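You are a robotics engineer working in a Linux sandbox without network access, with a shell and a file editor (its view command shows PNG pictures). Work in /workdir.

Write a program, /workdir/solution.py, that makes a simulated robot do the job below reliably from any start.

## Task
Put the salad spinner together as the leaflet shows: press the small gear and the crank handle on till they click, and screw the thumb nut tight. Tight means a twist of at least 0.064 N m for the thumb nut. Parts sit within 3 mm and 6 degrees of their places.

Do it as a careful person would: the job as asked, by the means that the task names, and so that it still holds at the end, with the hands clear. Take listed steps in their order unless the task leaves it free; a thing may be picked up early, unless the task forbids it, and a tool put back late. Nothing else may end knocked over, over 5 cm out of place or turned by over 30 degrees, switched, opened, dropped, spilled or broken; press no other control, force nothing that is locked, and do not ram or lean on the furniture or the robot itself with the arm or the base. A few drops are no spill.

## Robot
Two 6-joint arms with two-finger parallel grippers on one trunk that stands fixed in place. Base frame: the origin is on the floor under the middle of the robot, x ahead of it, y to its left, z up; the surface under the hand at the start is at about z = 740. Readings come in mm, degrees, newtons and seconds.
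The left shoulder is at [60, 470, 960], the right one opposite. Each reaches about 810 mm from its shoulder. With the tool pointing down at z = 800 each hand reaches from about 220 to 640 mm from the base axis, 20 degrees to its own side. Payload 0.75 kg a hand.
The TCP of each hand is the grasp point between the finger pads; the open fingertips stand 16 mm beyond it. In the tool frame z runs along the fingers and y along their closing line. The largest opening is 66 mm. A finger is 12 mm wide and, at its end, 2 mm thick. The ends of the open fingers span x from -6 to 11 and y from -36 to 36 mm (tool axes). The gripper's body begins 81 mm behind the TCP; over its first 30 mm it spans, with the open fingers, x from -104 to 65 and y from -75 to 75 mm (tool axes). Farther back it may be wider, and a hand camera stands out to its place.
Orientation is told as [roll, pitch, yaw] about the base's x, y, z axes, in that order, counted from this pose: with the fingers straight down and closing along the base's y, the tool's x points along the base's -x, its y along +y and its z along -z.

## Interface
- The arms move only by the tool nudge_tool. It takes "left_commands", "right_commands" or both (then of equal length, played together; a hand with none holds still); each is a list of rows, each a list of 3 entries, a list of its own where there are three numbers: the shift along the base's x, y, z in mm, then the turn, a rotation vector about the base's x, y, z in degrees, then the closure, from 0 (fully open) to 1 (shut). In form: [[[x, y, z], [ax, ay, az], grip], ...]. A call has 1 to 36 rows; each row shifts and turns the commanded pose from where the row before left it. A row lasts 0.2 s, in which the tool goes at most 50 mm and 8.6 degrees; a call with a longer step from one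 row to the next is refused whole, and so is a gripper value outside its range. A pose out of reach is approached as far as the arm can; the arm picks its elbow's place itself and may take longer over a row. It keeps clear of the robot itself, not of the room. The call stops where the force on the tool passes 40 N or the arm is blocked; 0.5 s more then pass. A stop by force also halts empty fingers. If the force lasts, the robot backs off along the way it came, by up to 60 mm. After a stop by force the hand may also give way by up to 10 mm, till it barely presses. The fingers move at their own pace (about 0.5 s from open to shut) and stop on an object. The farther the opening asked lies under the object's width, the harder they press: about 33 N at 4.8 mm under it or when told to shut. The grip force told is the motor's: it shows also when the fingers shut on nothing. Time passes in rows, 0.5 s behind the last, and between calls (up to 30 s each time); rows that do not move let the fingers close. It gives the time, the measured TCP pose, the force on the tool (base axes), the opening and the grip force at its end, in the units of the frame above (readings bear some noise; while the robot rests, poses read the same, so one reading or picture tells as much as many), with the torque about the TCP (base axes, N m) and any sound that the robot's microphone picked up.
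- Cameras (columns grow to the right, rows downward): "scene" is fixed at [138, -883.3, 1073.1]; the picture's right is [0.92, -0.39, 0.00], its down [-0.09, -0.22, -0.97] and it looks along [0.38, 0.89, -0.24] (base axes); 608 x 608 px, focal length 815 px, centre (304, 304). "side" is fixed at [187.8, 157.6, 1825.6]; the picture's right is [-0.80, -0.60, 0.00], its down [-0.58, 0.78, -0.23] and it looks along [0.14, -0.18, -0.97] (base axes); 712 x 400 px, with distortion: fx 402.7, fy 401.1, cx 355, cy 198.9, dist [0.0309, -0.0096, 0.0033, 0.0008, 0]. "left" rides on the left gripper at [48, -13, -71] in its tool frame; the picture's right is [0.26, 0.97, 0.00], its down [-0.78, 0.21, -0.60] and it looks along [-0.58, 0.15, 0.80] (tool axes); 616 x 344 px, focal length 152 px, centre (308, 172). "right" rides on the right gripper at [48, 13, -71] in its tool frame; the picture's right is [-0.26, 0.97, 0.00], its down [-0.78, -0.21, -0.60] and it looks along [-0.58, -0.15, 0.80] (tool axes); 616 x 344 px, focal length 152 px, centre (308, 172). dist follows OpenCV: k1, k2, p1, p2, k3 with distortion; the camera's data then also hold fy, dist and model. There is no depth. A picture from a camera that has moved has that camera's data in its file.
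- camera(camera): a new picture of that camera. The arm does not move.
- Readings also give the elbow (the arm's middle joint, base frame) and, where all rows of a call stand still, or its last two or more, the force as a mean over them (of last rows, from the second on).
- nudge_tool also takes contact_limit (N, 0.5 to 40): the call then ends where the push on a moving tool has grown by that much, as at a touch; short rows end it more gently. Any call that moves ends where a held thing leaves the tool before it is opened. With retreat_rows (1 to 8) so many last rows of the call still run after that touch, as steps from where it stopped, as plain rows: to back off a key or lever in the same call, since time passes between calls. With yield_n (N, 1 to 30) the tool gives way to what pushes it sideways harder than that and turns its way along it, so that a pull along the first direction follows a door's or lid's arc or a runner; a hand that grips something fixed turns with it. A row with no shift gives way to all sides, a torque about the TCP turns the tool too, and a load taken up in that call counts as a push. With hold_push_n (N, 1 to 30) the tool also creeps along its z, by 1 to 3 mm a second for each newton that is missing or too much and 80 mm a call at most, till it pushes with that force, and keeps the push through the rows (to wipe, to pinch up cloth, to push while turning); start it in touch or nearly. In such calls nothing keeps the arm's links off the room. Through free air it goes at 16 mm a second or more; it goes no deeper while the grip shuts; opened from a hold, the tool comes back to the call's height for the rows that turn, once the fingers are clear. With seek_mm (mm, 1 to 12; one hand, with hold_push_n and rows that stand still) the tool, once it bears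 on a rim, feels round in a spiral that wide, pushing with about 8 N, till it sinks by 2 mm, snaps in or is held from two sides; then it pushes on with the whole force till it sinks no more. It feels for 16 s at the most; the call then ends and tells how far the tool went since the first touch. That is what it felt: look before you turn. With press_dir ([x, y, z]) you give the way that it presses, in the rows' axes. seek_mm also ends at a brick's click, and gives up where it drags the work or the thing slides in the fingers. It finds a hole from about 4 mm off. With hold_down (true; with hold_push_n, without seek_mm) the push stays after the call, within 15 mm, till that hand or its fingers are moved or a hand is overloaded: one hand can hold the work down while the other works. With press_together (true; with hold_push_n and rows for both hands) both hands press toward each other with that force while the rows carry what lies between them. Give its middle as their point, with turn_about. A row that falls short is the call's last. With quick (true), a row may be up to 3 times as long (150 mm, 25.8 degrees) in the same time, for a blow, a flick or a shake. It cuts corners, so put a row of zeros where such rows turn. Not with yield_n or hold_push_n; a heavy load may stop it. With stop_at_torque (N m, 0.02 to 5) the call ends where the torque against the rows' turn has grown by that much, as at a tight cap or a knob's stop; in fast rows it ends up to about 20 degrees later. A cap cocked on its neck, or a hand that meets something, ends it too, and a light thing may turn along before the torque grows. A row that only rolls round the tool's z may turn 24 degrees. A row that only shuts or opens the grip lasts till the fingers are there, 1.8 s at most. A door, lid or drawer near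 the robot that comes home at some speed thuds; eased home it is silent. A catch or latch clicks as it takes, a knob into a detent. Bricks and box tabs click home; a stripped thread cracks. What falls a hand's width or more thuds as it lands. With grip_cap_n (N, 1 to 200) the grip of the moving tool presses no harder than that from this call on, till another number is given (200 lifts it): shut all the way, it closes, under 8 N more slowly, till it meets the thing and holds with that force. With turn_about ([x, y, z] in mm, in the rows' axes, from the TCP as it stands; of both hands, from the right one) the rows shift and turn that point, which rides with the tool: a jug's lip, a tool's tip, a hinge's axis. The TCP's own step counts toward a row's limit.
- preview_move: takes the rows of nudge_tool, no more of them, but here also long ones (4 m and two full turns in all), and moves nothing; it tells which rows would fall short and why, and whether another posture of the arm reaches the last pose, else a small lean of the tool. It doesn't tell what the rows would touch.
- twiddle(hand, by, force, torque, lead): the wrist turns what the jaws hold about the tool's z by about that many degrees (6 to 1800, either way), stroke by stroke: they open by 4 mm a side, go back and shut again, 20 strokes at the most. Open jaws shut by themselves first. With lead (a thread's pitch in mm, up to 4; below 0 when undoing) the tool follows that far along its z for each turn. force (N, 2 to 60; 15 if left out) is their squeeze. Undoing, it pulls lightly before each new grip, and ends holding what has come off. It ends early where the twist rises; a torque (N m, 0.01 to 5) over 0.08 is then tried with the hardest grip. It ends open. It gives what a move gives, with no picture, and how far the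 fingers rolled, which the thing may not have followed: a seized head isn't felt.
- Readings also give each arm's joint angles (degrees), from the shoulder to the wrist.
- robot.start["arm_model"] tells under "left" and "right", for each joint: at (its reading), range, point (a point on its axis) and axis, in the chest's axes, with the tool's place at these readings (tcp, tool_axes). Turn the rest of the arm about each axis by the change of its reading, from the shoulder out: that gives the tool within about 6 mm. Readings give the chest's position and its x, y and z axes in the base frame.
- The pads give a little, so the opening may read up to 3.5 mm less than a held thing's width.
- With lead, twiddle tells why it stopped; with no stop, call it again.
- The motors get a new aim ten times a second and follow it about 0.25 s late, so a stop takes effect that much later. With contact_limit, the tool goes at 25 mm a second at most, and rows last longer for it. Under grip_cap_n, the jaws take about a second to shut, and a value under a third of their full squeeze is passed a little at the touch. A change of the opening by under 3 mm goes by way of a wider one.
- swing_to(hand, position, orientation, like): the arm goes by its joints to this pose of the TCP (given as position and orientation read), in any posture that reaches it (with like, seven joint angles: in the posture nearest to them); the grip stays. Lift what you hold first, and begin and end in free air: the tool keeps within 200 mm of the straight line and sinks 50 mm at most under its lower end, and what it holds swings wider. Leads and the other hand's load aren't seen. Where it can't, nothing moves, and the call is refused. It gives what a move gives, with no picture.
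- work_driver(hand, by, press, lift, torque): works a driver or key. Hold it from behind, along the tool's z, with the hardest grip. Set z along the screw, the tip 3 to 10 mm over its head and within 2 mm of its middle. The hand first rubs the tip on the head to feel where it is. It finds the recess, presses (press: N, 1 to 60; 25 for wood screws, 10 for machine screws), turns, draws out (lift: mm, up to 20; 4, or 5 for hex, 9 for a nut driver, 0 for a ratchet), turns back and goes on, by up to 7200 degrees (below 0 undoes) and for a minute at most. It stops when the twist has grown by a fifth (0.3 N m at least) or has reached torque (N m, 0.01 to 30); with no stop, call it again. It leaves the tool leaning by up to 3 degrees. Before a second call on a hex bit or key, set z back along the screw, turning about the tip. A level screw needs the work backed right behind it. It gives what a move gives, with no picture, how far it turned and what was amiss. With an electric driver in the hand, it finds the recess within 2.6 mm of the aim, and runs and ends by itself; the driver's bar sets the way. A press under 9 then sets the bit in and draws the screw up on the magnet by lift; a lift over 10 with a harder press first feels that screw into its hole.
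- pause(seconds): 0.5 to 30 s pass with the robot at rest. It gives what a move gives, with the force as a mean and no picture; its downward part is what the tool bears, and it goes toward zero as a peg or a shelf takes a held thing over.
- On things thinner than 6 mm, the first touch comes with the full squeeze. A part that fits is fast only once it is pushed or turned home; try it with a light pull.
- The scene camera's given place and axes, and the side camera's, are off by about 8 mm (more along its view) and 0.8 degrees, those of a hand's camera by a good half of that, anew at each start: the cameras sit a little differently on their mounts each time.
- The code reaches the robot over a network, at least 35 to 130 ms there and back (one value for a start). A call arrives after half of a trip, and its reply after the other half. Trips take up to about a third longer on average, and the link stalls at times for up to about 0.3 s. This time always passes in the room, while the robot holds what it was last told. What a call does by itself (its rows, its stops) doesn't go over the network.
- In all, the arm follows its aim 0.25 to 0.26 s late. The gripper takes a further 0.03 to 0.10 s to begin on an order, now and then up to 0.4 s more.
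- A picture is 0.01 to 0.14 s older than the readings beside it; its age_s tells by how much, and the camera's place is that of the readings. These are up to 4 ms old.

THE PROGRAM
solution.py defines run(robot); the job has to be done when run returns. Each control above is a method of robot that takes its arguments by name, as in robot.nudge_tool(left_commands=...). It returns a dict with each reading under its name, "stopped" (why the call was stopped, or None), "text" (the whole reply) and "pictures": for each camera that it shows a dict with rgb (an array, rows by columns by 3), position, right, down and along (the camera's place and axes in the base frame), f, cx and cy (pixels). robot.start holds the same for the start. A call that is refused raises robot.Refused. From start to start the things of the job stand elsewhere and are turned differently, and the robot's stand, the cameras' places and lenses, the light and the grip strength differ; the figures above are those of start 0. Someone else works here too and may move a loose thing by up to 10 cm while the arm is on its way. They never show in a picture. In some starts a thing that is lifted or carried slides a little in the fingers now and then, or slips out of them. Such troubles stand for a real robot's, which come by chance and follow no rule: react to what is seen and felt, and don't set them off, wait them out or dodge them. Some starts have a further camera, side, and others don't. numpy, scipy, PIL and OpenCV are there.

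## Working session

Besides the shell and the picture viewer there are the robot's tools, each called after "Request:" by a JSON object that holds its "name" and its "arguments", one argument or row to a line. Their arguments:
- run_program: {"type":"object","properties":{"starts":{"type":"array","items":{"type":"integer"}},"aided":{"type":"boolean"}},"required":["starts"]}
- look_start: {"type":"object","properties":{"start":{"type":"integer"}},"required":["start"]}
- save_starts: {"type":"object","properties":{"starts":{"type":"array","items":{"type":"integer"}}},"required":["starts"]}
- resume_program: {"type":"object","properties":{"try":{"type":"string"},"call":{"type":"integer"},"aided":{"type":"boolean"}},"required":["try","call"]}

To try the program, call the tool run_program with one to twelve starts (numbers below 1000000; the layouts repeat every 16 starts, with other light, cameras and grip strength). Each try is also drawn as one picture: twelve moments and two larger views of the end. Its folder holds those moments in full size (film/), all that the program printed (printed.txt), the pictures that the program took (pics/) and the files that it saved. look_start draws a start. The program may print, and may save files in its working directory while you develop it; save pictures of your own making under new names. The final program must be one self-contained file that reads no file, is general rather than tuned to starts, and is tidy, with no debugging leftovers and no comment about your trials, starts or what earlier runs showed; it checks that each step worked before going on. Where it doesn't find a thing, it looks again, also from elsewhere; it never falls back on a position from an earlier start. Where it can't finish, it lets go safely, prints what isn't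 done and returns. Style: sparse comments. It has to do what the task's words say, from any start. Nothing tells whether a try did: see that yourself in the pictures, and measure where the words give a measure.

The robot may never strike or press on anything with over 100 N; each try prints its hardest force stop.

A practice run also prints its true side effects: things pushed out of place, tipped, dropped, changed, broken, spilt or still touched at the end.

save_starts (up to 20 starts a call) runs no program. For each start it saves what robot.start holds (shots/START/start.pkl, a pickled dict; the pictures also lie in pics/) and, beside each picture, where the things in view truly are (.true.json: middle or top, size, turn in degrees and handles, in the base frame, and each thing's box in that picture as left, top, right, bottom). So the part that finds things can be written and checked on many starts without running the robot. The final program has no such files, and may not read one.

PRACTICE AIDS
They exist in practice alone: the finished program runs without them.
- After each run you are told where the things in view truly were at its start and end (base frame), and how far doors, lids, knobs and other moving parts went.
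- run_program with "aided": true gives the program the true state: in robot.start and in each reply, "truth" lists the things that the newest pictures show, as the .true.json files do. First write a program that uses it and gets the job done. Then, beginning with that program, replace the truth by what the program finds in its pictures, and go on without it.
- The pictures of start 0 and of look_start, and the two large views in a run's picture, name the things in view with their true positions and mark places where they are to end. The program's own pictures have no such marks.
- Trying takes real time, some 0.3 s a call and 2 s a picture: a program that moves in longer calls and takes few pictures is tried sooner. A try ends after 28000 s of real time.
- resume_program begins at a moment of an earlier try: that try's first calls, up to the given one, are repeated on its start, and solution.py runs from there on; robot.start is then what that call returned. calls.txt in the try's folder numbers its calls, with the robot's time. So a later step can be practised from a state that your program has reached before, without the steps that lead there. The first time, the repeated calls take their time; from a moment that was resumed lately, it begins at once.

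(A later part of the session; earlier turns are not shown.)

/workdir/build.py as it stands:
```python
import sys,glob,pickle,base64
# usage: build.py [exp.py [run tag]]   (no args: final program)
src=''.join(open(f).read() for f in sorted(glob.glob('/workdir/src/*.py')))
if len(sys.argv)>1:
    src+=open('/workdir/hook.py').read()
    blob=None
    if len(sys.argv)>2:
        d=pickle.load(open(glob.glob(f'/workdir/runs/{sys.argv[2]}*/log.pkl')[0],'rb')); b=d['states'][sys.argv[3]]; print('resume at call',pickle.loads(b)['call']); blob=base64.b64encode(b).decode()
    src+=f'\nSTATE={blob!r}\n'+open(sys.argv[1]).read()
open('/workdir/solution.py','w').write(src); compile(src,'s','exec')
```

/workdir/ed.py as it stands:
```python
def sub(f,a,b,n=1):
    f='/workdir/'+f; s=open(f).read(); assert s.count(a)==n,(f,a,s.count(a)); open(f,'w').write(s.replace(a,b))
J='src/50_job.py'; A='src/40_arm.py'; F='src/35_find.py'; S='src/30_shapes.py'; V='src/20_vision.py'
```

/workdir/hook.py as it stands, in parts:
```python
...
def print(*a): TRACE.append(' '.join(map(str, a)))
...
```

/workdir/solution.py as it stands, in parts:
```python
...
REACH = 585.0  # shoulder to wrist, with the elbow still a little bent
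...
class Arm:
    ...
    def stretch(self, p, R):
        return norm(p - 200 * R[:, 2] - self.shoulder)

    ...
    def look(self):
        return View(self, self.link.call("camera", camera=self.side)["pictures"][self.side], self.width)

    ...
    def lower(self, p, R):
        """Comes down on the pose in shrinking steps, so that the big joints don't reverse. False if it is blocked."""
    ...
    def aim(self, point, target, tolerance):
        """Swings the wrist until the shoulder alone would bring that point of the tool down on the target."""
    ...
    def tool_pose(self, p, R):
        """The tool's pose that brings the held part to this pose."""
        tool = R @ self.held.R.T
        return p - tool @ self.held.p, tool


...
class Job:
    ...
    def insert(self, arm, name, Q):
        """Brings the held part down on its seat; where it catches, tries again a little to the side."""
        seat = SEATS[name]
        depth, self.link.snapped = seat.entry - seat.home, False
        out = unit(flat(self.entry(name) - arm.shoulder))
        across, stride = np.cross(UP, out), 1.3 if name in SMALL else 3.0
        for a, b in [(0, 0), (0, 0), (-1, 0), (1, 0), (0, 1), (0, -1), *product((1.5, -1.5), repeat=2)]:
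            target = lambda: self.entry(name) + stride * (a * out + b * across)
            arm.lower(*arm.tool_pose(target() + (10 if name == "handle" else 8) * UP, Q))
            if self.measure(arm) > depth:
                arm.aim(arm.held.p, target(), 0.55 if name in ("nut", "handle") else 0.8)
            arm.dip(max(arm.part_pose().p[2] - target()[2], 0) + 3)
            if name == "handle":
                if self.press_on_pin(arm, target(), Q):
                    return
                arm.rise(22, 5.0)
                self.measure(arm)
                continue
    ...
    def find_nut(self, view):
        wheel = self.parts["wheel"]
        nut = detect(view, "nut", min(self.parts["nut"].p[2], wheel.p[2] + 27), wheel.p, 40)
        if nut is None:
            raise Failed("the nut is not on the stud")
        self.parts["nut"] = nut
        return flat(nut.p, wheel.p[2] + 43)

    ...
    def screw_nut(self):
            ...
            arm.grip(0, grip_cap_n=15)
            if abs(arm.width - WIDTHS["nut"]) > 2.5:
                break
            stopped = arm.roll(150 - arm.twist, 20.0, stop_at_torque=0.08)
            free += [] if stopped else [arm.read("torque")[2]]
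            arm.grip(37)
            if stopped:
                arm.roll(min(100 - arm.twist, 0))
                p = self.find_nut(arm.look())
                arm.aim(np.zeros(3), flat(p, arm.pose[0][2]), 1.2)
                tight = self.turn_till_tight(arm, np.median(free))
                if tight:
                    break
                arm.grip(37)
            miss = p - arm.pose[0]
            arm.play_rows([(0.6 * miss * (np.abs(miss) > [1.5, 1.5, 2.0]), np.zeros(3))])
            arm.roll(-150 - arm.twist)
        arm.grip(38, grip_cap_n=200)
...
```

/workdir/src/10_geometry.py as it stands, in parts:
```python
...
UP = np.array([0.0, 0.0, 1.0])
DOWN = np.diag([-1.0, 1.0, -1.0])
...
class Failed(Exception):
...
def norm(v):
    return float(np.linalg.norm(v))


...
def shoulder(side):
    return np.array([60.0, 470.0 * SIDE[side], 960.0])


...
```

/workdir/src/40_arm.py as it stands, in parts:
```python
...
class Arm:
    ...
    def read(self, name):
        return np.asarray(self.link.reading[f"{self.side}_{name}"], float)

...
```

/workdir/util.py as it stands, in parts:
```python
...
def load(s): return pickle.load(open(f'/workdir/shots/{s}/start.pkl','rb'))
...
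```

```bash
cd /workdir && ls runs | tail -14; grep -n -i -B25 -A12 "Trouble" runs/063*151*/trace.txt | cut -c1-220 | head -120; cat hook.py
```

```text
062_start210
062_start211
063_start132
063_start133
063_start134
063_start135
063_start136
063_start137
063_start139
063_start148
063_start149
063_start150
063_start151
063_start204
38- 161 bowl_change: 0.000
39- 165 measure: gap 39.1 off 0.2,-1.1 held 10.6,0.2,26.5 s0.83 w29.3 (381.9,88.5,857.5 y-120 t0.4) T(382,93 z857 y-119 t1) F-5
40- 170 dip: (380.2,89.1,850.0 y-120 t0.9) T(380,93 z848 y-120 t1) F1
41- 176 push: 0.0 (381.6,90.0,819.1 y-120 t0.2) T(381,94 z820 y-119 t0) F3
42- 177 measure: gap 0.1 off -0.1,0.4 held 10.7,0.2,26.5 s0.78 w29.3 (381.5,89.9,819.0 y-120 t0.4) T(381,94 z820 y-119 t0) F3
43- 180 push: 4 (381.8,90.1,818.9 y-120 t0.4) T(381,94 z820 y-119 t0) F4
44- 185 seated: True (380.5,88.9,819.1 y-120 t0.3 s0.92/183) rel -1.1,-0.7,0.4 T(380,93 z820 y-119 t0)
45-== 4 at call 185 clock 207.4 pics 40 cpu 11 wall 142
46-== 5 at call 185 clock 207.4 pics 40 cpu 11 wall 142
47- 189 inspect: lid (379.7,91.0,819.3 y-120 t0.6 s0.92/197) T(380,93 z820 y-119 t0)
48- 198 pick: gear (321.1,230.0,740.1 y28 t0.1 s0.76/74) l lean0 q6 -2 str359 w30.5 held 5.2,-0.0,17.9 T(321,232 z765 y-151 t0)
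49- 202 measure: gap 35.2 off 2.7,-1.8 held 3.7,0.4,19.1 s0.83 w30.5 (381.9,89.8,875.6 y21 t2.8) T(381,92 z876 y-158 t0) F3 on (379.5,91.5,818.9 y-120 t0.7 s0.99/123)
50- 206 measure: gap 14.4 off -1.6,1.9 held 3.9,0.6,20.1 s0.67 w30.5 (378.2,93.1,854.4 y21 t9.1) T(377,95 z856 y-159 t2) F0 on (380.0,91.2,819.1 y-120 t0.4 s1.00/99)
51- 208 dip: (379.5,90.5,848.3 y21 t8.8) T(378,93 z850 y-159 t3) F1
52-   [209] heard: snap
53- 211 push: 0.0 (382.0,89.4,838.4 y21 t0.7) T(380,92 z840 y-158 t3) F0
54- 216 seated: True (381.9,89.5,839.3 y22 t0.0 s0.79/58) rel 2.1,-1.7,-0.8 T(381,92 z841 y-158 t0)
55-== 6 at call 216 clock 240.6 pics 45 cpu 12 wall 163
56- 220 inspect: lid (380.8,87.6,819.1 y-120 t0.3 s0.81/159) T(380,92 z820 y-119 t0)
57- 230 pick: wheel (387.4,-211.9,744.3 y83 t0.4 s0.78/230) r lean13 q6 142 str452 w20.6 held 5.5,-0.0,26.7 T(392,-199 z770 y84 t1)
58- 233 measure: gap 43.0 off -1.8,1.0 held 3.4,0.3,33.9 s0.89 w20.5 (354.6,45.7,883.4 y-124 t13.0) T(348,38 z869 y-123 t13) F-2 on (381.0,87.6,819.5 y-120 t0.1 s1.00/138)
59-   [238] right hand out of reach, approached as far as the arm can: row 1 (row 1: the arm is stretched; short by 24.0 mm and 3.0 degrees)
60- 240 measure: gap 26.7 off -8.4,-13.2 held -9.1,0.6,36.1 s0.42 w20.4 (348.9,33.6,867.6 y-120 t14.4) T(339,20 z839 y-118 t36) F-3 on (381.9,89.7,820.9 y-120 t0.1 s1.00/75)
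61- 241 dip: (350.6,36.8,882.8 y-120 t16.1) T(339,21 z851 y-118 t38) F0
62- 245 push: 0.0 (322.6,-6.4,836.9 y-123 t1.1) T(315,-16 z820 y-122 t23) F-1
63:Trouble: the wheel sits askew in the fingers.
64- 247 free_place: 392.0,-208.0,744.0
65- 258 push: 0.0 (391.9,-207.8,740.2 y-137 t0.1) T(384,-215 z743 y-136 t3) F1
66- 263 inspect: lid (381.2,88.2,819.3 y-121 t0.2 s0.83/170) T(381,93 z820 y-119 t0)
67- 272 pick: wheel (389.4,-211.3,744.1 y-137 t0.2 s0.72/206) r lean13 q6 -9 str375 w22.0 held 6.5,0.0,26.0 T(384,-215 z767 y-136 t2)
68- 275 measure: gap 50.2 off 1.0,0.9 held 5.4,0.1,28.6 s0.92 w20.8 (357.5,46.7,890.7 y-123 t6.2) T(351,42 z884 y-123 t6) F-2 on (381.4,88.4,819.7 y-121 t0.3 s1.00/136)
69- 278 measure: gap 39.9 off 0.4,1.5 held 5.5,0.1,28.7 s0.91 w20.8 (356.6,47.0,880.5 y-124 t0.2) T(351,43 z880 y-124 t1) F2 on (381.1,88.2,819.6 y-121 t0.2 s0.99/137)
70- 279 dip: (356.1,46.9,875.6 y-124 t0.6) T(351,43 z874 y-124 t1) F2
71- 283 push: 0.0 (355.0,44.5,840.7 y-124 t0.1) T(350,41 z841 y-123 t0) F2
72- 284 measure: gap 0.6 off -0.9,-0.8 held 5.5,0.1,28.4 s0.73 w20.8 (355.0,44.5,841.0 y-124 t0.3) T(350,41 z841 y-123 t0) F2 on (380.9,88.1,819.7 y-121 t0.2 s0.98/146)
73- 287 push: 4 (355.0,44.5,841.1 y-124 t0.4) T(350,40 z840 y-123 t0) F4
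74- 292 seated: True (355.1,44.3,841.7 y-124 t0.4 s0.76/173) rel -0.7,-1.1,1.1 T(350,41 z841 y-123 t0)
75-== 7 at call 292 clock 332.0 pics 57 cpu 19 wall 233


# ================================================================ dev hooks
import pickle, base64, traceback, time
np.set_printoptions(precision=2, suppress=True, linewidth=220)
TRACE = []
_print = print
def print(*a): TRACE.append(' '.join(map(str, a)))
LOG, FITS, STATES, TRUTH, BASE = [], [], {}, {}, [0]
_call, _look, _fit = Link.call, Arm.look, fit
KNOWN = ('left_', 'right_', 'chest', 'clock', 'taken', 'stops so far', 'left joints', 'right joints')
def call(self, name, **k):
    r = _call(self, name, **k)
    LOG.append((name, k, {a: b for a, b in r.items() if a != 'pictures'}))
    for t in r.get('truth', []): TRUTH[t['name'].split()[-1]] = t
    for l in r['text'].splitlines():
        if not l.startswith(KNOWN): print(f'   [{len(LOG)}] {l[:170]}')
    return r
Link.call = call
_vinit = View.__init__
VIEWS = []
def vinit(self, arm, picture, width):
    _vinit(self, arm, picture, width); self.index = len(VIEWS); self.call = len(LOG)
    VIEWS.append(dict(side=arm.side, call=len(LOG), width=width, picture={**{a: b for a, b in picture.items() if a != 'rgb'}, 'png': cv2.imencode('.png', np.ascontiguousarray(picture['rgb']))[1]}, truth=dict(TRUTH)))
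View.__init__ = vinit
def fit(shape, views, guess, *a, **k):
    r = _fit(shape, views, guess, *a, **k); v = views
    name = next((n for D in (SHAPES, HELD) for n, s in D.items() if s is shape), "stud" if shape is STUD_TIP else "head" if shape is HANDLE_FROM_BELOW else "below" if shape is WHEEL_FROM_BELOW else "?")
    FITS.append(dict(view=v.index, name=name, guess=(guess.p, guess.R), args=(a, k), result=(r.p, r.R, r.support, r.count), hidden=v.hidden,
                     arm=(v.arm.offset.copy(), v.arm.lens, v.arm.gain, v.arm.bias), by=traceback.extract_stack()[-2].name, by2=traceback.extract_stack()[-3].name))
    return r
def freeze(o):
    if isinstance(o, Pose): return ('Pose', dict(o.__dict__))
    if isinstance(o, Table): return ('Table', {a: b for a, b in o.__dict__.items() if a not in ('cells', 'margin')} | {'tray': cv2.imencode('.png', o.tray)[1]})
    if isinstance(o, dict): return {a: freeze(b) for a, b in o.items()}
    return o
def thaw(o):
    if isinstance(o, tuple) and len(o) == 2 and isinstance(o[0], str) and o[0] == 'Pose':
        p = Pose([0, 0, 0]); p.__dict__.update(o[1]); return p
    if isinstance(o, tuple) and len(o) == 2 and isinstance(o[0], str) and o[0] == 'Table':
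        t = Table.__new__(Table); t.__dict__.update(o[1]); t.tray = cv2.imdecode(t.tray, 0)
        t.cells = np.dstack([*(np.indices(t.SIZE) * t.STEP + t.CORNER[:, None, None]), np.zeros(t.SIZE)])
        t.margin = sum(cv2.distanceTransform(m, cv2.DIST_L2, 5) for m in (t.tray, 1 - t.tray)) * t.STEP
        return t
    if isinstance(o, dict): return {a: thaw(b) for a, b in o.items()}
    return o
def mark(job, tag):
    STATES[tag] = pickle.dumps(dict(call=len(LOG)+BASE[0], job={a: freeze(b) for a, b in job.__dict__.items() if a not in ('link', 'arms', 'calibration', 'views')},
        arms={s: {a: freeze(b) for a, b in m.__dict__.items() if a != 'link'} for s, m in job.arms.items()},
        sight=[(s[0].side,) + tuple(s[1:]) for s in job.calibration.sightings]))
    print(f'== {tag} at call {len(LOG)+BASE[0]} clock {job.link.reading["clock"]} pics {len(VIEWS)} cpu {time.process_time():.0f} wall {time.time()-T0:.0f}')
def restore(job, blob):
    d = pickle.loads(base64.b64decode(blob)); job.__dict__.update(thaw(d['job'])); BASE[0] = d['call']
    for s, m in job.arms.items(): m.__dict__.update(thaw(d['arms'][s]))
    job.calibration.sightings = [(job.arms[s[0]],) + tuple(s[1:]) for s in d['sight']]
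def dump():
    open('trace.txt', 'w').write('\n'.join(TRACE) + '\n'); _print([l[:60] for l in TRACE if l.startswith(('Trouble', 'NOT'))])
    pickle.dump(dict(log=LOG, fits=FITS, views=VIEWS, states=STATES), open('log.pkl', 'wb'))
def tr(name):
    t = TRUTH.get(name)
    return f"T({t['centre'][0]:.0f},{t['centre'][1]:.0f} z{t['foot_top_z'][0]:.0f} y{t['yaw']:.0f} t{t['tilt']})" if t and 'tilt' in t else ''
def v3(p): return ','.join(f'{x:.1f}' for x in p)
def ps(p): return f'({v3(p.p)} y{heading(p.R[:, 0]):.0f} t{tilt_of(p.R):.1f}' + (f' s{p.support:.2f}/{p.count})' if p.count else ')') if p else 'None'

def after(cls, name, say):
    inner = getattr(cls, name)
    def outer(self, *a, **k):
        r = inner(self, *a, **k); text = say(self, r, *a, **k)
        if text: print(f' {len(LOG)+BASE[0]} {name}: {text}')
        return r
    setattr(cls, name, outer)
def ori_s(arm): p, R = arm.pose; return f'{arm.side[0]} lean{tilt_of(R @ DOWN):.0f} q6 {arm.twist:.0f} str{arm.stretch(p, R):.0f}'
def part_s(arm): return f'{ps(arm.part_pose())} {tr(arm.holds)} F{arm.read("ft_force")[2]:.0f}' if arm.holds else ''
def survey_s(j, r):
    err = lambda n, p: v3(p.at(9.9 * (n == 'wheel')) - flat(TRUTH[n]['centre'], TRUTH[n]['foot_top_z'][0])) if n in TRUTH else v3(p.p)
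    return ' '.join(f'{n}({err(n, p)})' for n, p in j.parts.items()) + f' front {j.table.front:.0f} ' + '\n    ' + ' '.join(f'{s[0]}[{v3(a.offset)}] lens {v3(a.lens[0] - mount(s)[0])} {v3(rotvec(a.lens[1].T @ mount(s)[1]))}' for s, a in j.arms.items())
after(Job, 'survey', survey_s)
after(Job, 'choose_spot', lambda j, r: v3(r))
after(Job, 'search', lambda j, r, n: f'{n} {ps(r)} {tr(n)}')
after(Job, 'inspect', lambda j, r, arm, n: f'{n} {ps(j.parts[n])} {tr(n)}')
after(Job, 'pick', lambda j, r, arm, n, lean: f'{n} {ps(j.parts[n])} {ori_s(arm)} w{arm.width} held {v3(arm.held.p)} {tr(n)}')
after(Job, 'measure', lambda j, r, arm: f'gap {r:.1f} off {v3((arm.part_pose().p - j.entry(arm.holds))[:2])} held {v3(arm.held.p)} s{arm.held.support:.2f} w{arm.width} {part_s(arm)}' + (f' on {ps(j.parts[SEATS[arm.holds].parent])}' if arm.holds in SMALL else ''))
after(Job, 'lid_under_handle', lambda j, r, arm, lid: f't{tilt_of(r.R):.1f} s{r.support:.2f} {tr("lid")} {tr("wheel")}')
after(Job, 'press_on_pin', lambda j, r, arm, p, Q: f'{r}')
after(Job, 'bowl_change', lambda j, r, b: f'{r:.3f}')
after(Job, 'find_nut', lambda j, r, v: f'{ps(j.parts["nut"])} {tr("nut")}')
after(Job, 'release', lambda j, r, arm: '')
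after(Job, 'free_place', lambda j, r, arm, n: v3(r))
after(Job, 'review', lambda j, r, v, p: 'MOVED ' + ' '.join(f'{n}{v3(q.p)}' for n, q in j.parts.items()) if r else '')
after(Job, 'seated', lambda j, r, arm, n: f'{r} {ps(j.parts[n])} rel {v3(j.parts[n].p - j.parts[SEATS[n].parent].at(SEATS[n].x, SEATS[n].home))} {tr(n)}')
after(Arm, 'push', lambda arm, r, p, R, force, *a: f'{force} {part_s(arm)}')
after(Arm, 'dip', lambda arm, r, d: part_s(arm))
after(Arm, 'lower', lambda arm, r, p, R: '' if r else f'BLOCKED {v3(arm.pose[0] - p)}')
after(Arm, 'roll', lambda arm, r, a, *b, **k: '' if a <= 0 else f'{a:.0f} tcp {v3(arm.pose[0])} q6 {arm.twist:.0f} T{arm.read("torque")[2]} F{arm.read("ft_force")[2]:.0f} w{arm.width} {tr("nut")} {tr("lid")}')
def whole(j, first=0, last=99):
    j.next = getattr(j, 'next', first)
    for i, (words, step) in enumerate(j.steps()):
        if j.next <= i <= last:
            if not j.attempt(step): print('NOT DONE', words); break
            j.next = i + 1; mark(j, str(i))
    j.attempt(j.clear_hands)
TRIES = 3; T0 = time.time()
```

```bash
cd /workdir && cat src/10_geometry.py; grep -n -i -B22 -A22 "Trouble" runs/063*149*/trace.txt | cut -c1-220 | head -70; grep -h "out of reach" runs/06[0-3]*/trace.txt runs/05*/trace.txt | cut -c1-200 | head -30
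```

```text
"""Assembles the salad spinner by visual servoing with the two hand cameras (mm, degrees, newtons)."""
from collections import deque, namedtuple
from copy import copy
from itertools import product

import cv2
import numpy as np
from scipy.ndimage import gaussian_filter, gaussian_filter1d, map_coordinates
from scipy.spatial.transform import Rotation

UP = np.array([0.0, 0.0, 1.0])
DOWN = np.diag([-1.0, 1.0, -1.0])
FLANGE = np.array([[0.0, 0.0, 1.0], [0.0, 1.0, 0.0], [-1.0, 0.0, 0.0]])
SIDE = {"left": 1, "right": -1}
TABLE = 740.0


class Failed(Exception):
    pass


# ---------------------------------------------------------------- geometry

def rot(vector):
    return Rotation.from_rotvec(np.radians(np.asarray(vector, float))).as_matrix()


def rotvec(matrix):
    return np.degrees(Rotation.from_matrix(matrix).as_rotvec())


def spin(angle):
    return rot(UP * angle)


def norm(v):
    return float(np.linalg.norm(v))


def unit(v):
    return np.asarray(v, float) / max(norm(v), 1e-9)


def flat(v, z=0.0):
    return np.array([v[0], v[1], z], float)


def heading(v):
    return float(np.degrees(np.arctan2(v[1], v[0])))


def toward(angle):
    return spin(angle)[:, 0]


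def wrap(angle, period=360.0):
    return (angle + period / 2) % period - period / 2


def swing(a, b):
    """The smallest rotation that takes direction a to direction b."""
    axis = np.cross(a, b)
    return rot(unit(axis) * np.degrees(np.arctan2(norm(axis), np.dot(a, b))))


def tilt_of(R):
    return float(np.degrees(np.arccos(np.clip(R[2, 2], -1, 1))))


def ramp(x, low, high):
    return np.clip((x - low) / (high - low), 0, 1)


def solve(residuals, x, scale, priors, steps=4):
    """Gauss-Newton with Cauchy weights on the residuals and plain weights on the priors."""
    x = np.array(x, float)
    both = lambda v: np.concatenate([residuals(v), priors(v)])
    plain = len(priors(x))
    for _ in range(steps):
        r = both(x)
        J = np.column_stack([(both(x + d) - r) * 1e3 for d in np.eye(len(x)) * 1e-3])
        w = 1 / (1 + (r / scale) ** 2)
        w[len(w) - plain:] = 1
        H = J.T @ (J * w[:, None]) + 1e-9 * np.eye(len(x))
        x -= np.linalg.solve(H, J.T @ (w * r))
    return x, H


def shoulder(side):
    return np.array([60.0, 470.0 * SIDE[side], 960.0])


def forward(side, q):
    s = -SIDE[side]
    R = spin(s * q[0]) @ rot([0, q[1], 0])
    p = shoulder(side) + R @ [60, 0, 300]
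    R = R @ rot([0, q[2] - 90, 0])
    p = p + R @ [300, 0, 0]
    R = R @ rot([s * q[3], 0, 0]) @ rot([0, q[4], 0]) @ rot([s * q[5], 0, 0])
    return p + R @ [200, 0, 0], R @ FLANGE


def inverse(side, p, R):
    s = -SIDE[side]
    w = p - 200 * R[:, 2] - shoulder(side)
    upper, d = np.hypot(60, 300), min(norm(w), 605.0)
    lift = np.degrees(np.arctan2(w[2], np.hypot(w[0], w[1]))
                      + np.arccos(np.clip((upper ** 2 + d ** 2 - 9e4) / (2 * upper * d), -1, 1)))
    bend = np.degrees(np.arccos(np.clip((upper ** 2 + 9e4 - d ** 2) / (600 * upper), -1, 1)))
    q1 = 90 - lift - heading([300, 60])
    q2 = 270 - lift - bend - q1
    wrist = (spin(heading(w)) @ rot([0, q1 + q2 - 90, 0])).T @ R @ FLANGE.T
    a, b, c = Rotation.from_matrix(wrist).as_euler("XYX", degrees=True)
    return np.array([s * heading(w), q1, q2, s * a, b, s * c])

1- 21 survey: bowl(-0.6,-3.5,1.0) basket(-0.8,-2.4,0.8) disc(-1.3,-2.2,0.0) lid(11.0,-2.8,0.8) wheel(12.5,-4.0,-1.0) gear(10.4,-5.5,2.0) nut(11.2,-2.0,2.2) handle(12.3,-3.8,-1.9) front 333 
2-    l[-0.0,-0.1,0.0,0.5,0.1,-4.3] lens 1.7,-1.0,-8.3 0.0,-0.2,0.1 r[-0.0,0.1,-0.2,-0.7,-3.0,-2.6] lens 0.1,0.2,-2.8 -0.1,0.2,0.9
3-== 0 at call 21 clock 29.4 pics 10 cpu 8 wall 35
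4- 23 inspect: bowl (529.0,-18.1,740.2 y-0 t0.3 s1.00/260) T(515,-15 z740 y-90 t0)
5- 23 choose_spot: 404.0,4.0,740.0
6- 32 pick: gear (378.1,39.8,739.9 y7 t0.0 s0.77/64) r lean9 q6 35 str579 w30.4 held 3.1,-0.0,17.2 T(367,46 z769 y97 t1)
7- 32 free_place: 404.0,-216.0,744.0
8- 44 push: 0.0 (404.5,-214.9,743.3 y16 t0.3) T(393,-213 z744 y106 t0) F-1
9- 56 pick: nut (389.4,-129.9,740.1 y0 t0.0 s0.92/47) r lean1 q6 3 str479 w26.1 held 2.3,-0.0,17.7 T(380,-124 z769 y93 t1)
10- 56 free_place: 488.0,-416.0,744.0
11- 67 push: 0.0 (487.2,-416.3,743.5 y-39 t0.1) T(477,-414 z744 y55 t0) F-1
12- 72 inspect: bowl (528.6,-17.9,740.3 y-0 t0.3 s1.00/210) T(515,-15 z740 y-90 t0)
13- 86 lower: BLOCKED 0.1,1.6,3.1
14- 90 inspect: bowl (403.4,7.4,740.6 y-0 t0.2 s0.98/235) T(390,10 z740 y-89 t0)
15-== 1 at call 90 clock 115.5 pics 18 cpu 11 wall 83
16- 94 inspect: bowl (389.3,9.9,741.1 y-0 t0.9 s0.99/234) T(390,10 z740 y-89 t0)
17- 105 pick: basket (437.8,305.2,744.4 y0 t0.5 s0.92/147) l lean1 q6 -4 str418 w23.8 held 1.3,0.0,29.1 T(440,306 z767 y-93 t0)
18-   [107] stopped in row 1 (left hand): the held thing left the tool; the commanded pose is now the measured one
19:Trouble: stopped in row 1 (left hand): the held thing left the tool; the commanded pose is now the measured one.
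20- 109 seated: False (437.8,305.2,744.4 y0 t0.5 s0.92/147) rel 48.4,295.2,-5.7 T(437,295 z744 y-96 t0)
21- 112 inspect: bowl (388.9,9.9,740.8 y-0 t1.0 s1.00/240) T(390,10 z740 y-89 t0)
22- 122 pick: basket (434.8,294.5,744.4 y0 t0.7 s0.93/146) l lean0 q6 -4 str419 w23.9 held 3.0,-0.0,29.6 T(438,295 z768 y-96 t0)
23- 125 measure: gap 102.5 off -2.8,0.0 held 1.8,-0.2,29.1 s0.26 w23.9 (386.3,10.3,852.5 y-29 t0.3) T(389,11 z852 y-125 t0) F-2
24- 126 bowl_change: 0.000
25- 131 measure: gap 22.6 off -0.1,-0.1 held 0.9,-0.5,29.0 s0.22 w23.9 (389.1,10.2,772.7 y-30 t1.1) T(391,12 z772 y-125 t0) F3
26- 133 dip: (387.4,14.0,760.7 y-29 t1.6) T(389,15 z760 y-125 t0) F0
27- 138 push: 0.0 (388.0,9.2,749.8 y-29 t0.3) T(390,11 z747 y-125 t1) F-2
28- 139 measure: gap -0.4 off -1.2,-1.0 held 1.0,-0.6,29.0 s0.23 w23.9 (387.9,9.3,749.7 y-29 t0.3) T(390,11 z747 y-125 t1) F-2
29- 142 push: 4 (388.7,8.2,749.3 y-29 t0.5) T(390,10 z748 y-125 t0) F-1
30- 147 seated: True (388.5,10.4,748.3 y-0 t1.3 s1.00/210) rel -0.6,0.4,-1.5 T(390,10 z749 y-125 t0)
31-== 2 at call 147 clock 174.1 pics 30 cpu 12 wall 118
32- 149 inspect: basket (388.7,10.6,748.7 y0 t1.3 s1.00/208) T(390,10 z749 y-125 t0)
33- 159 pick: disc (584.9,190.6,743.7 y0 t0.4 s1.00/173) l lean4 q6 17 str582 w11.0 held 3.8,-0.0,25.9 T(587,191 z766 y-94 t0)
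34- 162 measure: gap 48.4 off -0.9,1.9 held 2.5,-0.1,26.1 s0.95 w11.0 (387.8,11.1,855.5 y-7 t0.7) T(390,11 z855 y-100 t1) F-1
35- 163 bowl_change: 0.000
36- 167 measure: gap 13.0 off -0.2,0.1 held 2.5,-0.0,26.2 s1.00 w11.0 (388.5,9.3,820.1 y-7 t0.2) T(390,9 z820 y-100 t0) F2
37- 173 dip: (388.8,8.7,807.5 y-6 t0.4) T(391,9 z807 y-100 t1) F2
38- 176 push: 0.0 (389.2,8.9,806.1 y-7 t0.1) T(391,9 z806 y-100 t1) F-2
39- 177 measure: gap -0.9 off 0.5,-0.4 held 2.5,-0.0,26.4 s1.00 w11.0 (389.2,8.9,806.0 y-7 t0.7) T(391,9 z806 y-100 t1) F-2
40- 180 push: 4 (389.4,8.3,805.8 y-7 t0.3) T(391,9 z807 y-100 t0) F1
41- 185 seated: True (389.2,8.6,805.7 y-0 t0.1 s1.00/200) rel 0.5,-0.8,-0.9 T(391,9 z807 y-100 t0)
--
73-== 7 at call 300 clock 333.2 pics 57 cpu 18 wall 235
74- 302 inspect: wheel (375.4,-32.9,840.2 y-124 t0.2 s0.76/184) T(357,-39 z841 y-124 t0)
75- 311 pick: nut (486.7,-416.5,744.1 y-0 t0.0 s0.81/42) r lean0 q6 3 str435 w25.6 held 3.2,-0.0,18.7 T(477,-413 z770 y54 t0)
76- 315 measure: gap 26.9 off 1.1,1.4 held 2.3,0.1,21.6 s0.90 w25.6 (376.9,-31.6,896.4 y47 t0.2) T(364,-29 z897 y100 t0) F2 on (375.6,-33.1,839.6 y-124 t0.3 s0.79/167)
77- 319 measure: gap 10.6 off 0.4,-0.9 held 2.3,0.1,21.6 s0.90 w25.6 (376.3,-34.1,880.2 y47 t0.2) T(364,-32 z881 y99 t0) F2 on (375.9,-33.2,839.9 y-124 t0.1 s0.86/171)
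78- 324 dip: (375.6,-33.8,870.0 y47 t0.9) T(363,-31 z871 y99 t0) F7
79- 326 push: 0.0 (375.9,-33.3,869.8 y47 t0.2) T(363,-31 z871 y99 t0) F-0
80- 327 measure: gap 0.5 off -0.1,-0.2 held 2.4,0.1,21.2 s0.90 w25.6 (375.8,-33.4,870.2 y47 t0.2) T(363,-31 z871 y99 t0) F-0 on (375.9,-33.2,839.9 y-124 t0.1 s0.86/171)
81- 330 push: 4 (375.8,-33.5,870.1 y47 t0.3) T(363,-31 z871 y100 t0) F-1
82- 334 seated: True (375.8,-34.3,870.3 y-0 t0.0 s0.96/49) rel -0.1,-1.1,0.4 T(363,-32 z871 y100 t0)
83-== 8 at call 334 clock 367.7 pics 63 cpu 19 wall 263
84- 337 inspect: wheel (376.7,-34.1,839.6 y-119 t0.2 s0.66/151) T(359,-40 z841 y-119 t0)
85- 337 find_nut: (376.0,-34.2,869.5 y-0 t0.0 s1.00/51) T(363,-32 z871 y100 t0)
86- 345 roll: 298 tcp 375.7,-33.1,883.5 q6 149 T0.02 F-1 w26.5 T(363,-32 z870 y163 t0) T(392,9 z820 y-125 t0)
87- 350 roll: 300 tcp 375.0,-33.3,883.2 q6 149 T0.02 F-0 w25.9 T(362,-32 z869 y-135 t0) T(392,9 z820 y-126 t0)
88- 355 roll: 300 tcp 374.4,-33.2,883.9 q6 149 T0.04 F0 w26.1 T(362,-33 z869 y-75 t0) T(391,8 z820 y-126 t0)
89- 360 roll: 299 tcp 374.2,-33.0,884.0 q6 149 T0.03 F-0 w26.2 T(361,-33 z867 y-13 t0) T(390,8 z820 y-125 t0)
90- 365 roll: 300 tcp 374.5,-32.9,884.6 q6 149 T0.07 F0 w26.3 T(361,-33 z867 y47 t0) T(391,8 z820 y-125 t0)
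91- 370 roll: 300 tcp 374.2,-32.3,884.5 q6 149 T0.03 F0 w26.4 T(361,-34 z865 y109 t1) T(391,8 z820 y-125 t1)
92- 375 roll: 300 tcp 374.7,-33.0,884.4 q6 149 T0.03 F0 w26.3 T(362,-34 z865 y170 t1) T(391,8 z820 y-125 t1)
93-   [380] stopped in row 5 (right hand): the torque grew by the amount asked; the commanded pose is now the measured one
94- 380 roll: 300 tcp 376.3,-33.4,884.2 q6 -79 T-0.05 F0 w26.0 T(360,-29 z863 y100 t0) T(391,12 z820 y-127 t0)
95:Trouble: the nut is not on the stud.
96- 388 inspect: wheel (373.9,-30.8,839.2 y-129 t0.2 s0.75/168) T(354,-36 z841 y-129 t0)
97- 388 find_nut: (371.9,-32.2,865.7 y0 t0.0 s1.00/51) T(360,-29 z863 y100 t0)
98-   [395] stopped in row 3 (right hand): the torque grew by the amount asked; the commanded pose is now the measured one
99- 395 roll: 297 tcp 374.4,-33.4,884.2 q6 -137 T-0.11 F-1 w26.0 T(364,-31 z864 y90 t0) T(403,2 z820 y-140 t0)
100- 398 find_nut: (377.7,-32.6,863.0 y0 t0.0 s0.62/40) T(364,-31 z863 y90 t0)
   [238] right hand out of reach, approached as far as the arm can: row 1 (row 1: the arm is stretched; short by 24.0 mm and 3.0 degrees)
   [37] right hand out of reach, approached as far as the arm can: row 22 (row 22: joint 6 at its end (1 is at the shoulder); short by 2.0 mm and 4.0 degrees)
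   [60] right hand out of reach, approached as far as the arm can: row 2 (row 2: joint 6 at its end (1 is at the shoulder); short by 11.0 mm and 1.0 degrees)
   [61] right hand out of reach, approached as far as the arm can: row 19 (row 19: joint 6 at its end (1 is at the shoulder); short by 1.0 mm and 3.0 degrees)
   [90] right hand out of reach, approached as far as the arm can: row 1 (row 1: joint 6 at its end (1 is at the shoulder); short by 32.0 mm and 1.0 degrees)
   [219] right hand out of reach, approached as far as the arm can: row 1 (row 1: joint 4 at its end (1 is at the shoulder); short by 9.0 mm and 1.0 degrees)
   [221] right hand out of reach, approached as far as the arm can: row 1 (row 1: joint 4 at its end (1 is at the shoulder); short by 8.0 mm and 2.0 degrees)
   [222] right hand out of reach, approached as far as the arm can: row 1 (row 1: joint 4 at its end (1 is at the shoulder); short by 4.0 mm and 1.0 degrees)
   [223] right hand out of reach, approached as far as the arm can: row 1 (row 1: joint 4 at its end (1 is at the shoulder); short by 5.0 mm and 1.0 degrees)
   [224] right hand out of reach, approached as far as the arm can: row 1 (row 1: joint 4 at its end (1 is at the shoulder); short by 4.0 mm and 1.0 degrees)
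   [259] right hand out of reach, approached as far as the arm can: row 3 (row 3: joint 4 at its end (1 is at the shoulder); short by 16.0 mm and 1.0 degrees)
   [261] right hand out of reach, approached as far as the arm can: row 3 (row 3: joint 4, 6 at its end (1 is at the shoulder); short by 13.0 mm and 1.0 degrees)
   [262] right hand out of reach, approached as far as the arm can: row 2 (row 2: joint 4, 6 at its end (1 is at the shoulder); short by 9.0 mm and 1.0 degrees)
   [263] right hand out of reach, approached as far as the arm can: row 1 (row 1: joint 4, 6 at its end (1 is at the shoulder); short by 6.0 mm and 2.0 degrees)
   [241] right hand out of reach, approached as far as the arm can: row 2 (row 2: joint 4 at its end (1 is at the shoulder); short by 8.0 mm and 2.0 degrees)
   [242] right hand out of reach, approached as far as the arm can: row 1 (row 1: joint 4 at its end (1 is at the shoulder); short by 7.0 mm and 1.0 degrees)
   [246] right hand out of reach, approached as far as the arm can: row 1 (row 1: joint 4 at its end (1 is at the shoulder); short by 19.0 mm and 2.0 degrees)
   [247] right hand out of reach, approached as far as the arm can: row 3 (row 3: joint 4 at its end (1 is at the shoulder); short by 8.0 mm and 2.0 degrees)
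   [248] right hand out of reach, approached as far as the arm can: row 2 (row 2: joint 4 at its end (1 is at the shoulder); short by 8.0 mm and 1.0 degrees)
   [249] right hand out of reach, approached as far as the arm can: row 1 (row 1: joint 4 at its end (1 is at the shoulder); short by 7.0 mm and 1.0 degrees)
   [250] right hand out of reach, approached as far as the arm can: row 2 (row 2: joint 4 at its end (1 is at the shoulder); short by 5.0 mm and 2.0 degrees)
   [251] right hand out of reach, approached as far as the arm can: row 1 (row 1: joint 4 at its end (1 is at the shoulder); short by 5.0 mm and 1.0 degrees)
   [252] right hand out of reach, approached as far as the arm can: row 1 (row 1: joint 4 at its end (1 is at the shoulder); short by 5.0 mm and 1.0 degrees)
   [257] right hand out of reach, approached as far as the arm can: row 3 (row 3: joint 6 at its end (1 is at the shoulder); short by 23.0 mm and 2.0 degrees)
   [258] right hand out of reach, approached as far as the arm can: row 2 (row 2: joint 6 at its end (1 is at the shoulder); short by 12.0 mm and 1.0 degrees)
   [259] right hand out of reach, approached as far as the arm can: row 1 (row 1: joint 6 at its end (1 is at the shoulder); short by 7.0 mm and 1.0 degrees)
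   [261] right hand out of reach, approached as far as the arm can: row 4 (row 4: joint 6 at its end (1 is at the shoulder); short by 9.0 mm and 1.0 degrees)
   [280] right hand out of reach, approached as far as the arm can: row 34 (row 34: joint 4, 6 at its end (1 is at the shoulder); short by 1.0 mm and 3.0 degrees)
   [282] right hand out of reach, approached as far as the arm can: row 19 (row 19: joint 6 at its end (1 is at the shoulder); short by 2.0 mm and 4.0 degrees)
   [286] right hand out of reach, approached as far as the arm can: row 1 (row 1: joint 4, 6 at its end (1 is at the shoulder); short by 4.0 mm and 1.0 degrees)
```

```bash
cd /workdir && cat > t80.py <<'E'
import sys,glob,pickle,re,numpy as np
exec(open('/workdir/src/10_geometry.py').read())
out=[]
for tag in sys.argv[1:]:
  for d in sorted(glob.glob(f'/workdir/runs/{tag}*/')):
    try: L=pickle.load(open(d+'log.pkl','rb'))['log']
    except Exception as e: continue
    name=side=None
    for l in open(d+'trace.txt'):
        m=re.match(r' (\d+) pick: (\w+) .*\) ([lr]) lean',l)
        if m: name=m[2]; side={'l':'left','r':'right'}[m[3]]
        m=re.match(r' (\d+) (dip|push)',l)
        if m and side and int(m[1])<=len(L):
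            r=L[int(m[1])-1][2]
            R=Rotation.from_euler('xyz',r[side+'_orientation'],degrees=True).as_matrix()@DOWN
            out.append((round(norm(np.array(r[side+'_position'])-200*R[:,2]-shoulder(side))),d[-13:],name,m[2]))
out.sort(reverse=True); print(len(out)); print(*out[:25],sep='\n')
E
python3 t80.py 060 063
```

```text
560
(605, '063_start151/', 'wheel', 'dip')
(602, '063_start151/', 'wheel', 'push')
(594, '063_start151/', 'wheel', 'dip')
(582, '063_start151/', 'wheel', 'push')
(581, '063_start151/', 'wheel', 'push')
(581, '063_start136/', 'lid', 'dip')
(579, '063_start150/', 'lid', 'dip')
(577, '063_start150/', 'wheel', 'dip')
(574, '063_start148/', 'basket', 'push')
(574, '063_start136/', 'lid', 'push')
(574, '063_start136/', 'lid', 'push')
(574, '060_start129/', 'disc', 'dip')
(574, '060_start122/', 'basket', 'dip')
(573, '063_start148/', 'basket', 'dip')
(572, '063_start148/', 'basket', 'push')
(572, '063_start135/', 'wheel', 'dip')
(572, '063_start132/', 'basket', 'dip')
(572, '060_start131/', 'disc', 'dip')
(572, '060_start129/', 'lid', 'dip')
(572, '060_start129/', 'disc', 'push')
(572, '060_start129/', 'disc', 'push')
(572, '060_start123/', 'basket', 'dip')
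(572, '060_start122/', 'basket', 'push')
(572, '060_start122/', 'basket', 'push')
(572, '060_start120/', 'disc', 'push')
```

```bash
cd /workdir && cp -r src src_063 && python3 - <<'E'
from ed import *
sub(J,"""            arm.lower(*arm.tool_pose(target() + (10 if name == "handle" else 8) * UP, Q))
""","""            above = arm.tool_pose(target() + (10 if name == "handle" else 8) * UP, Q)
            if arm.stretch(*above) > REACH + 15:
                raise Failed(f"the {name} sits askew in the fingers")
            arm.lower(*above)
""")
sub(J,"""                p = self.find_nut(arm.look())
                arm.aim(""","""                with suppress(Failed):  # the fingers may hide it
                    p = self.find_nut(arm.look())
                arm.aim(""")
sub('src/10_geometry.py',"from copy import copy\n","from contextlib import suppress\nfrom copy import copy\n")
E
python3 build.py && awk 'length>120' solution.py; wc -l solution.py
```

```text
1654 solution.py
```

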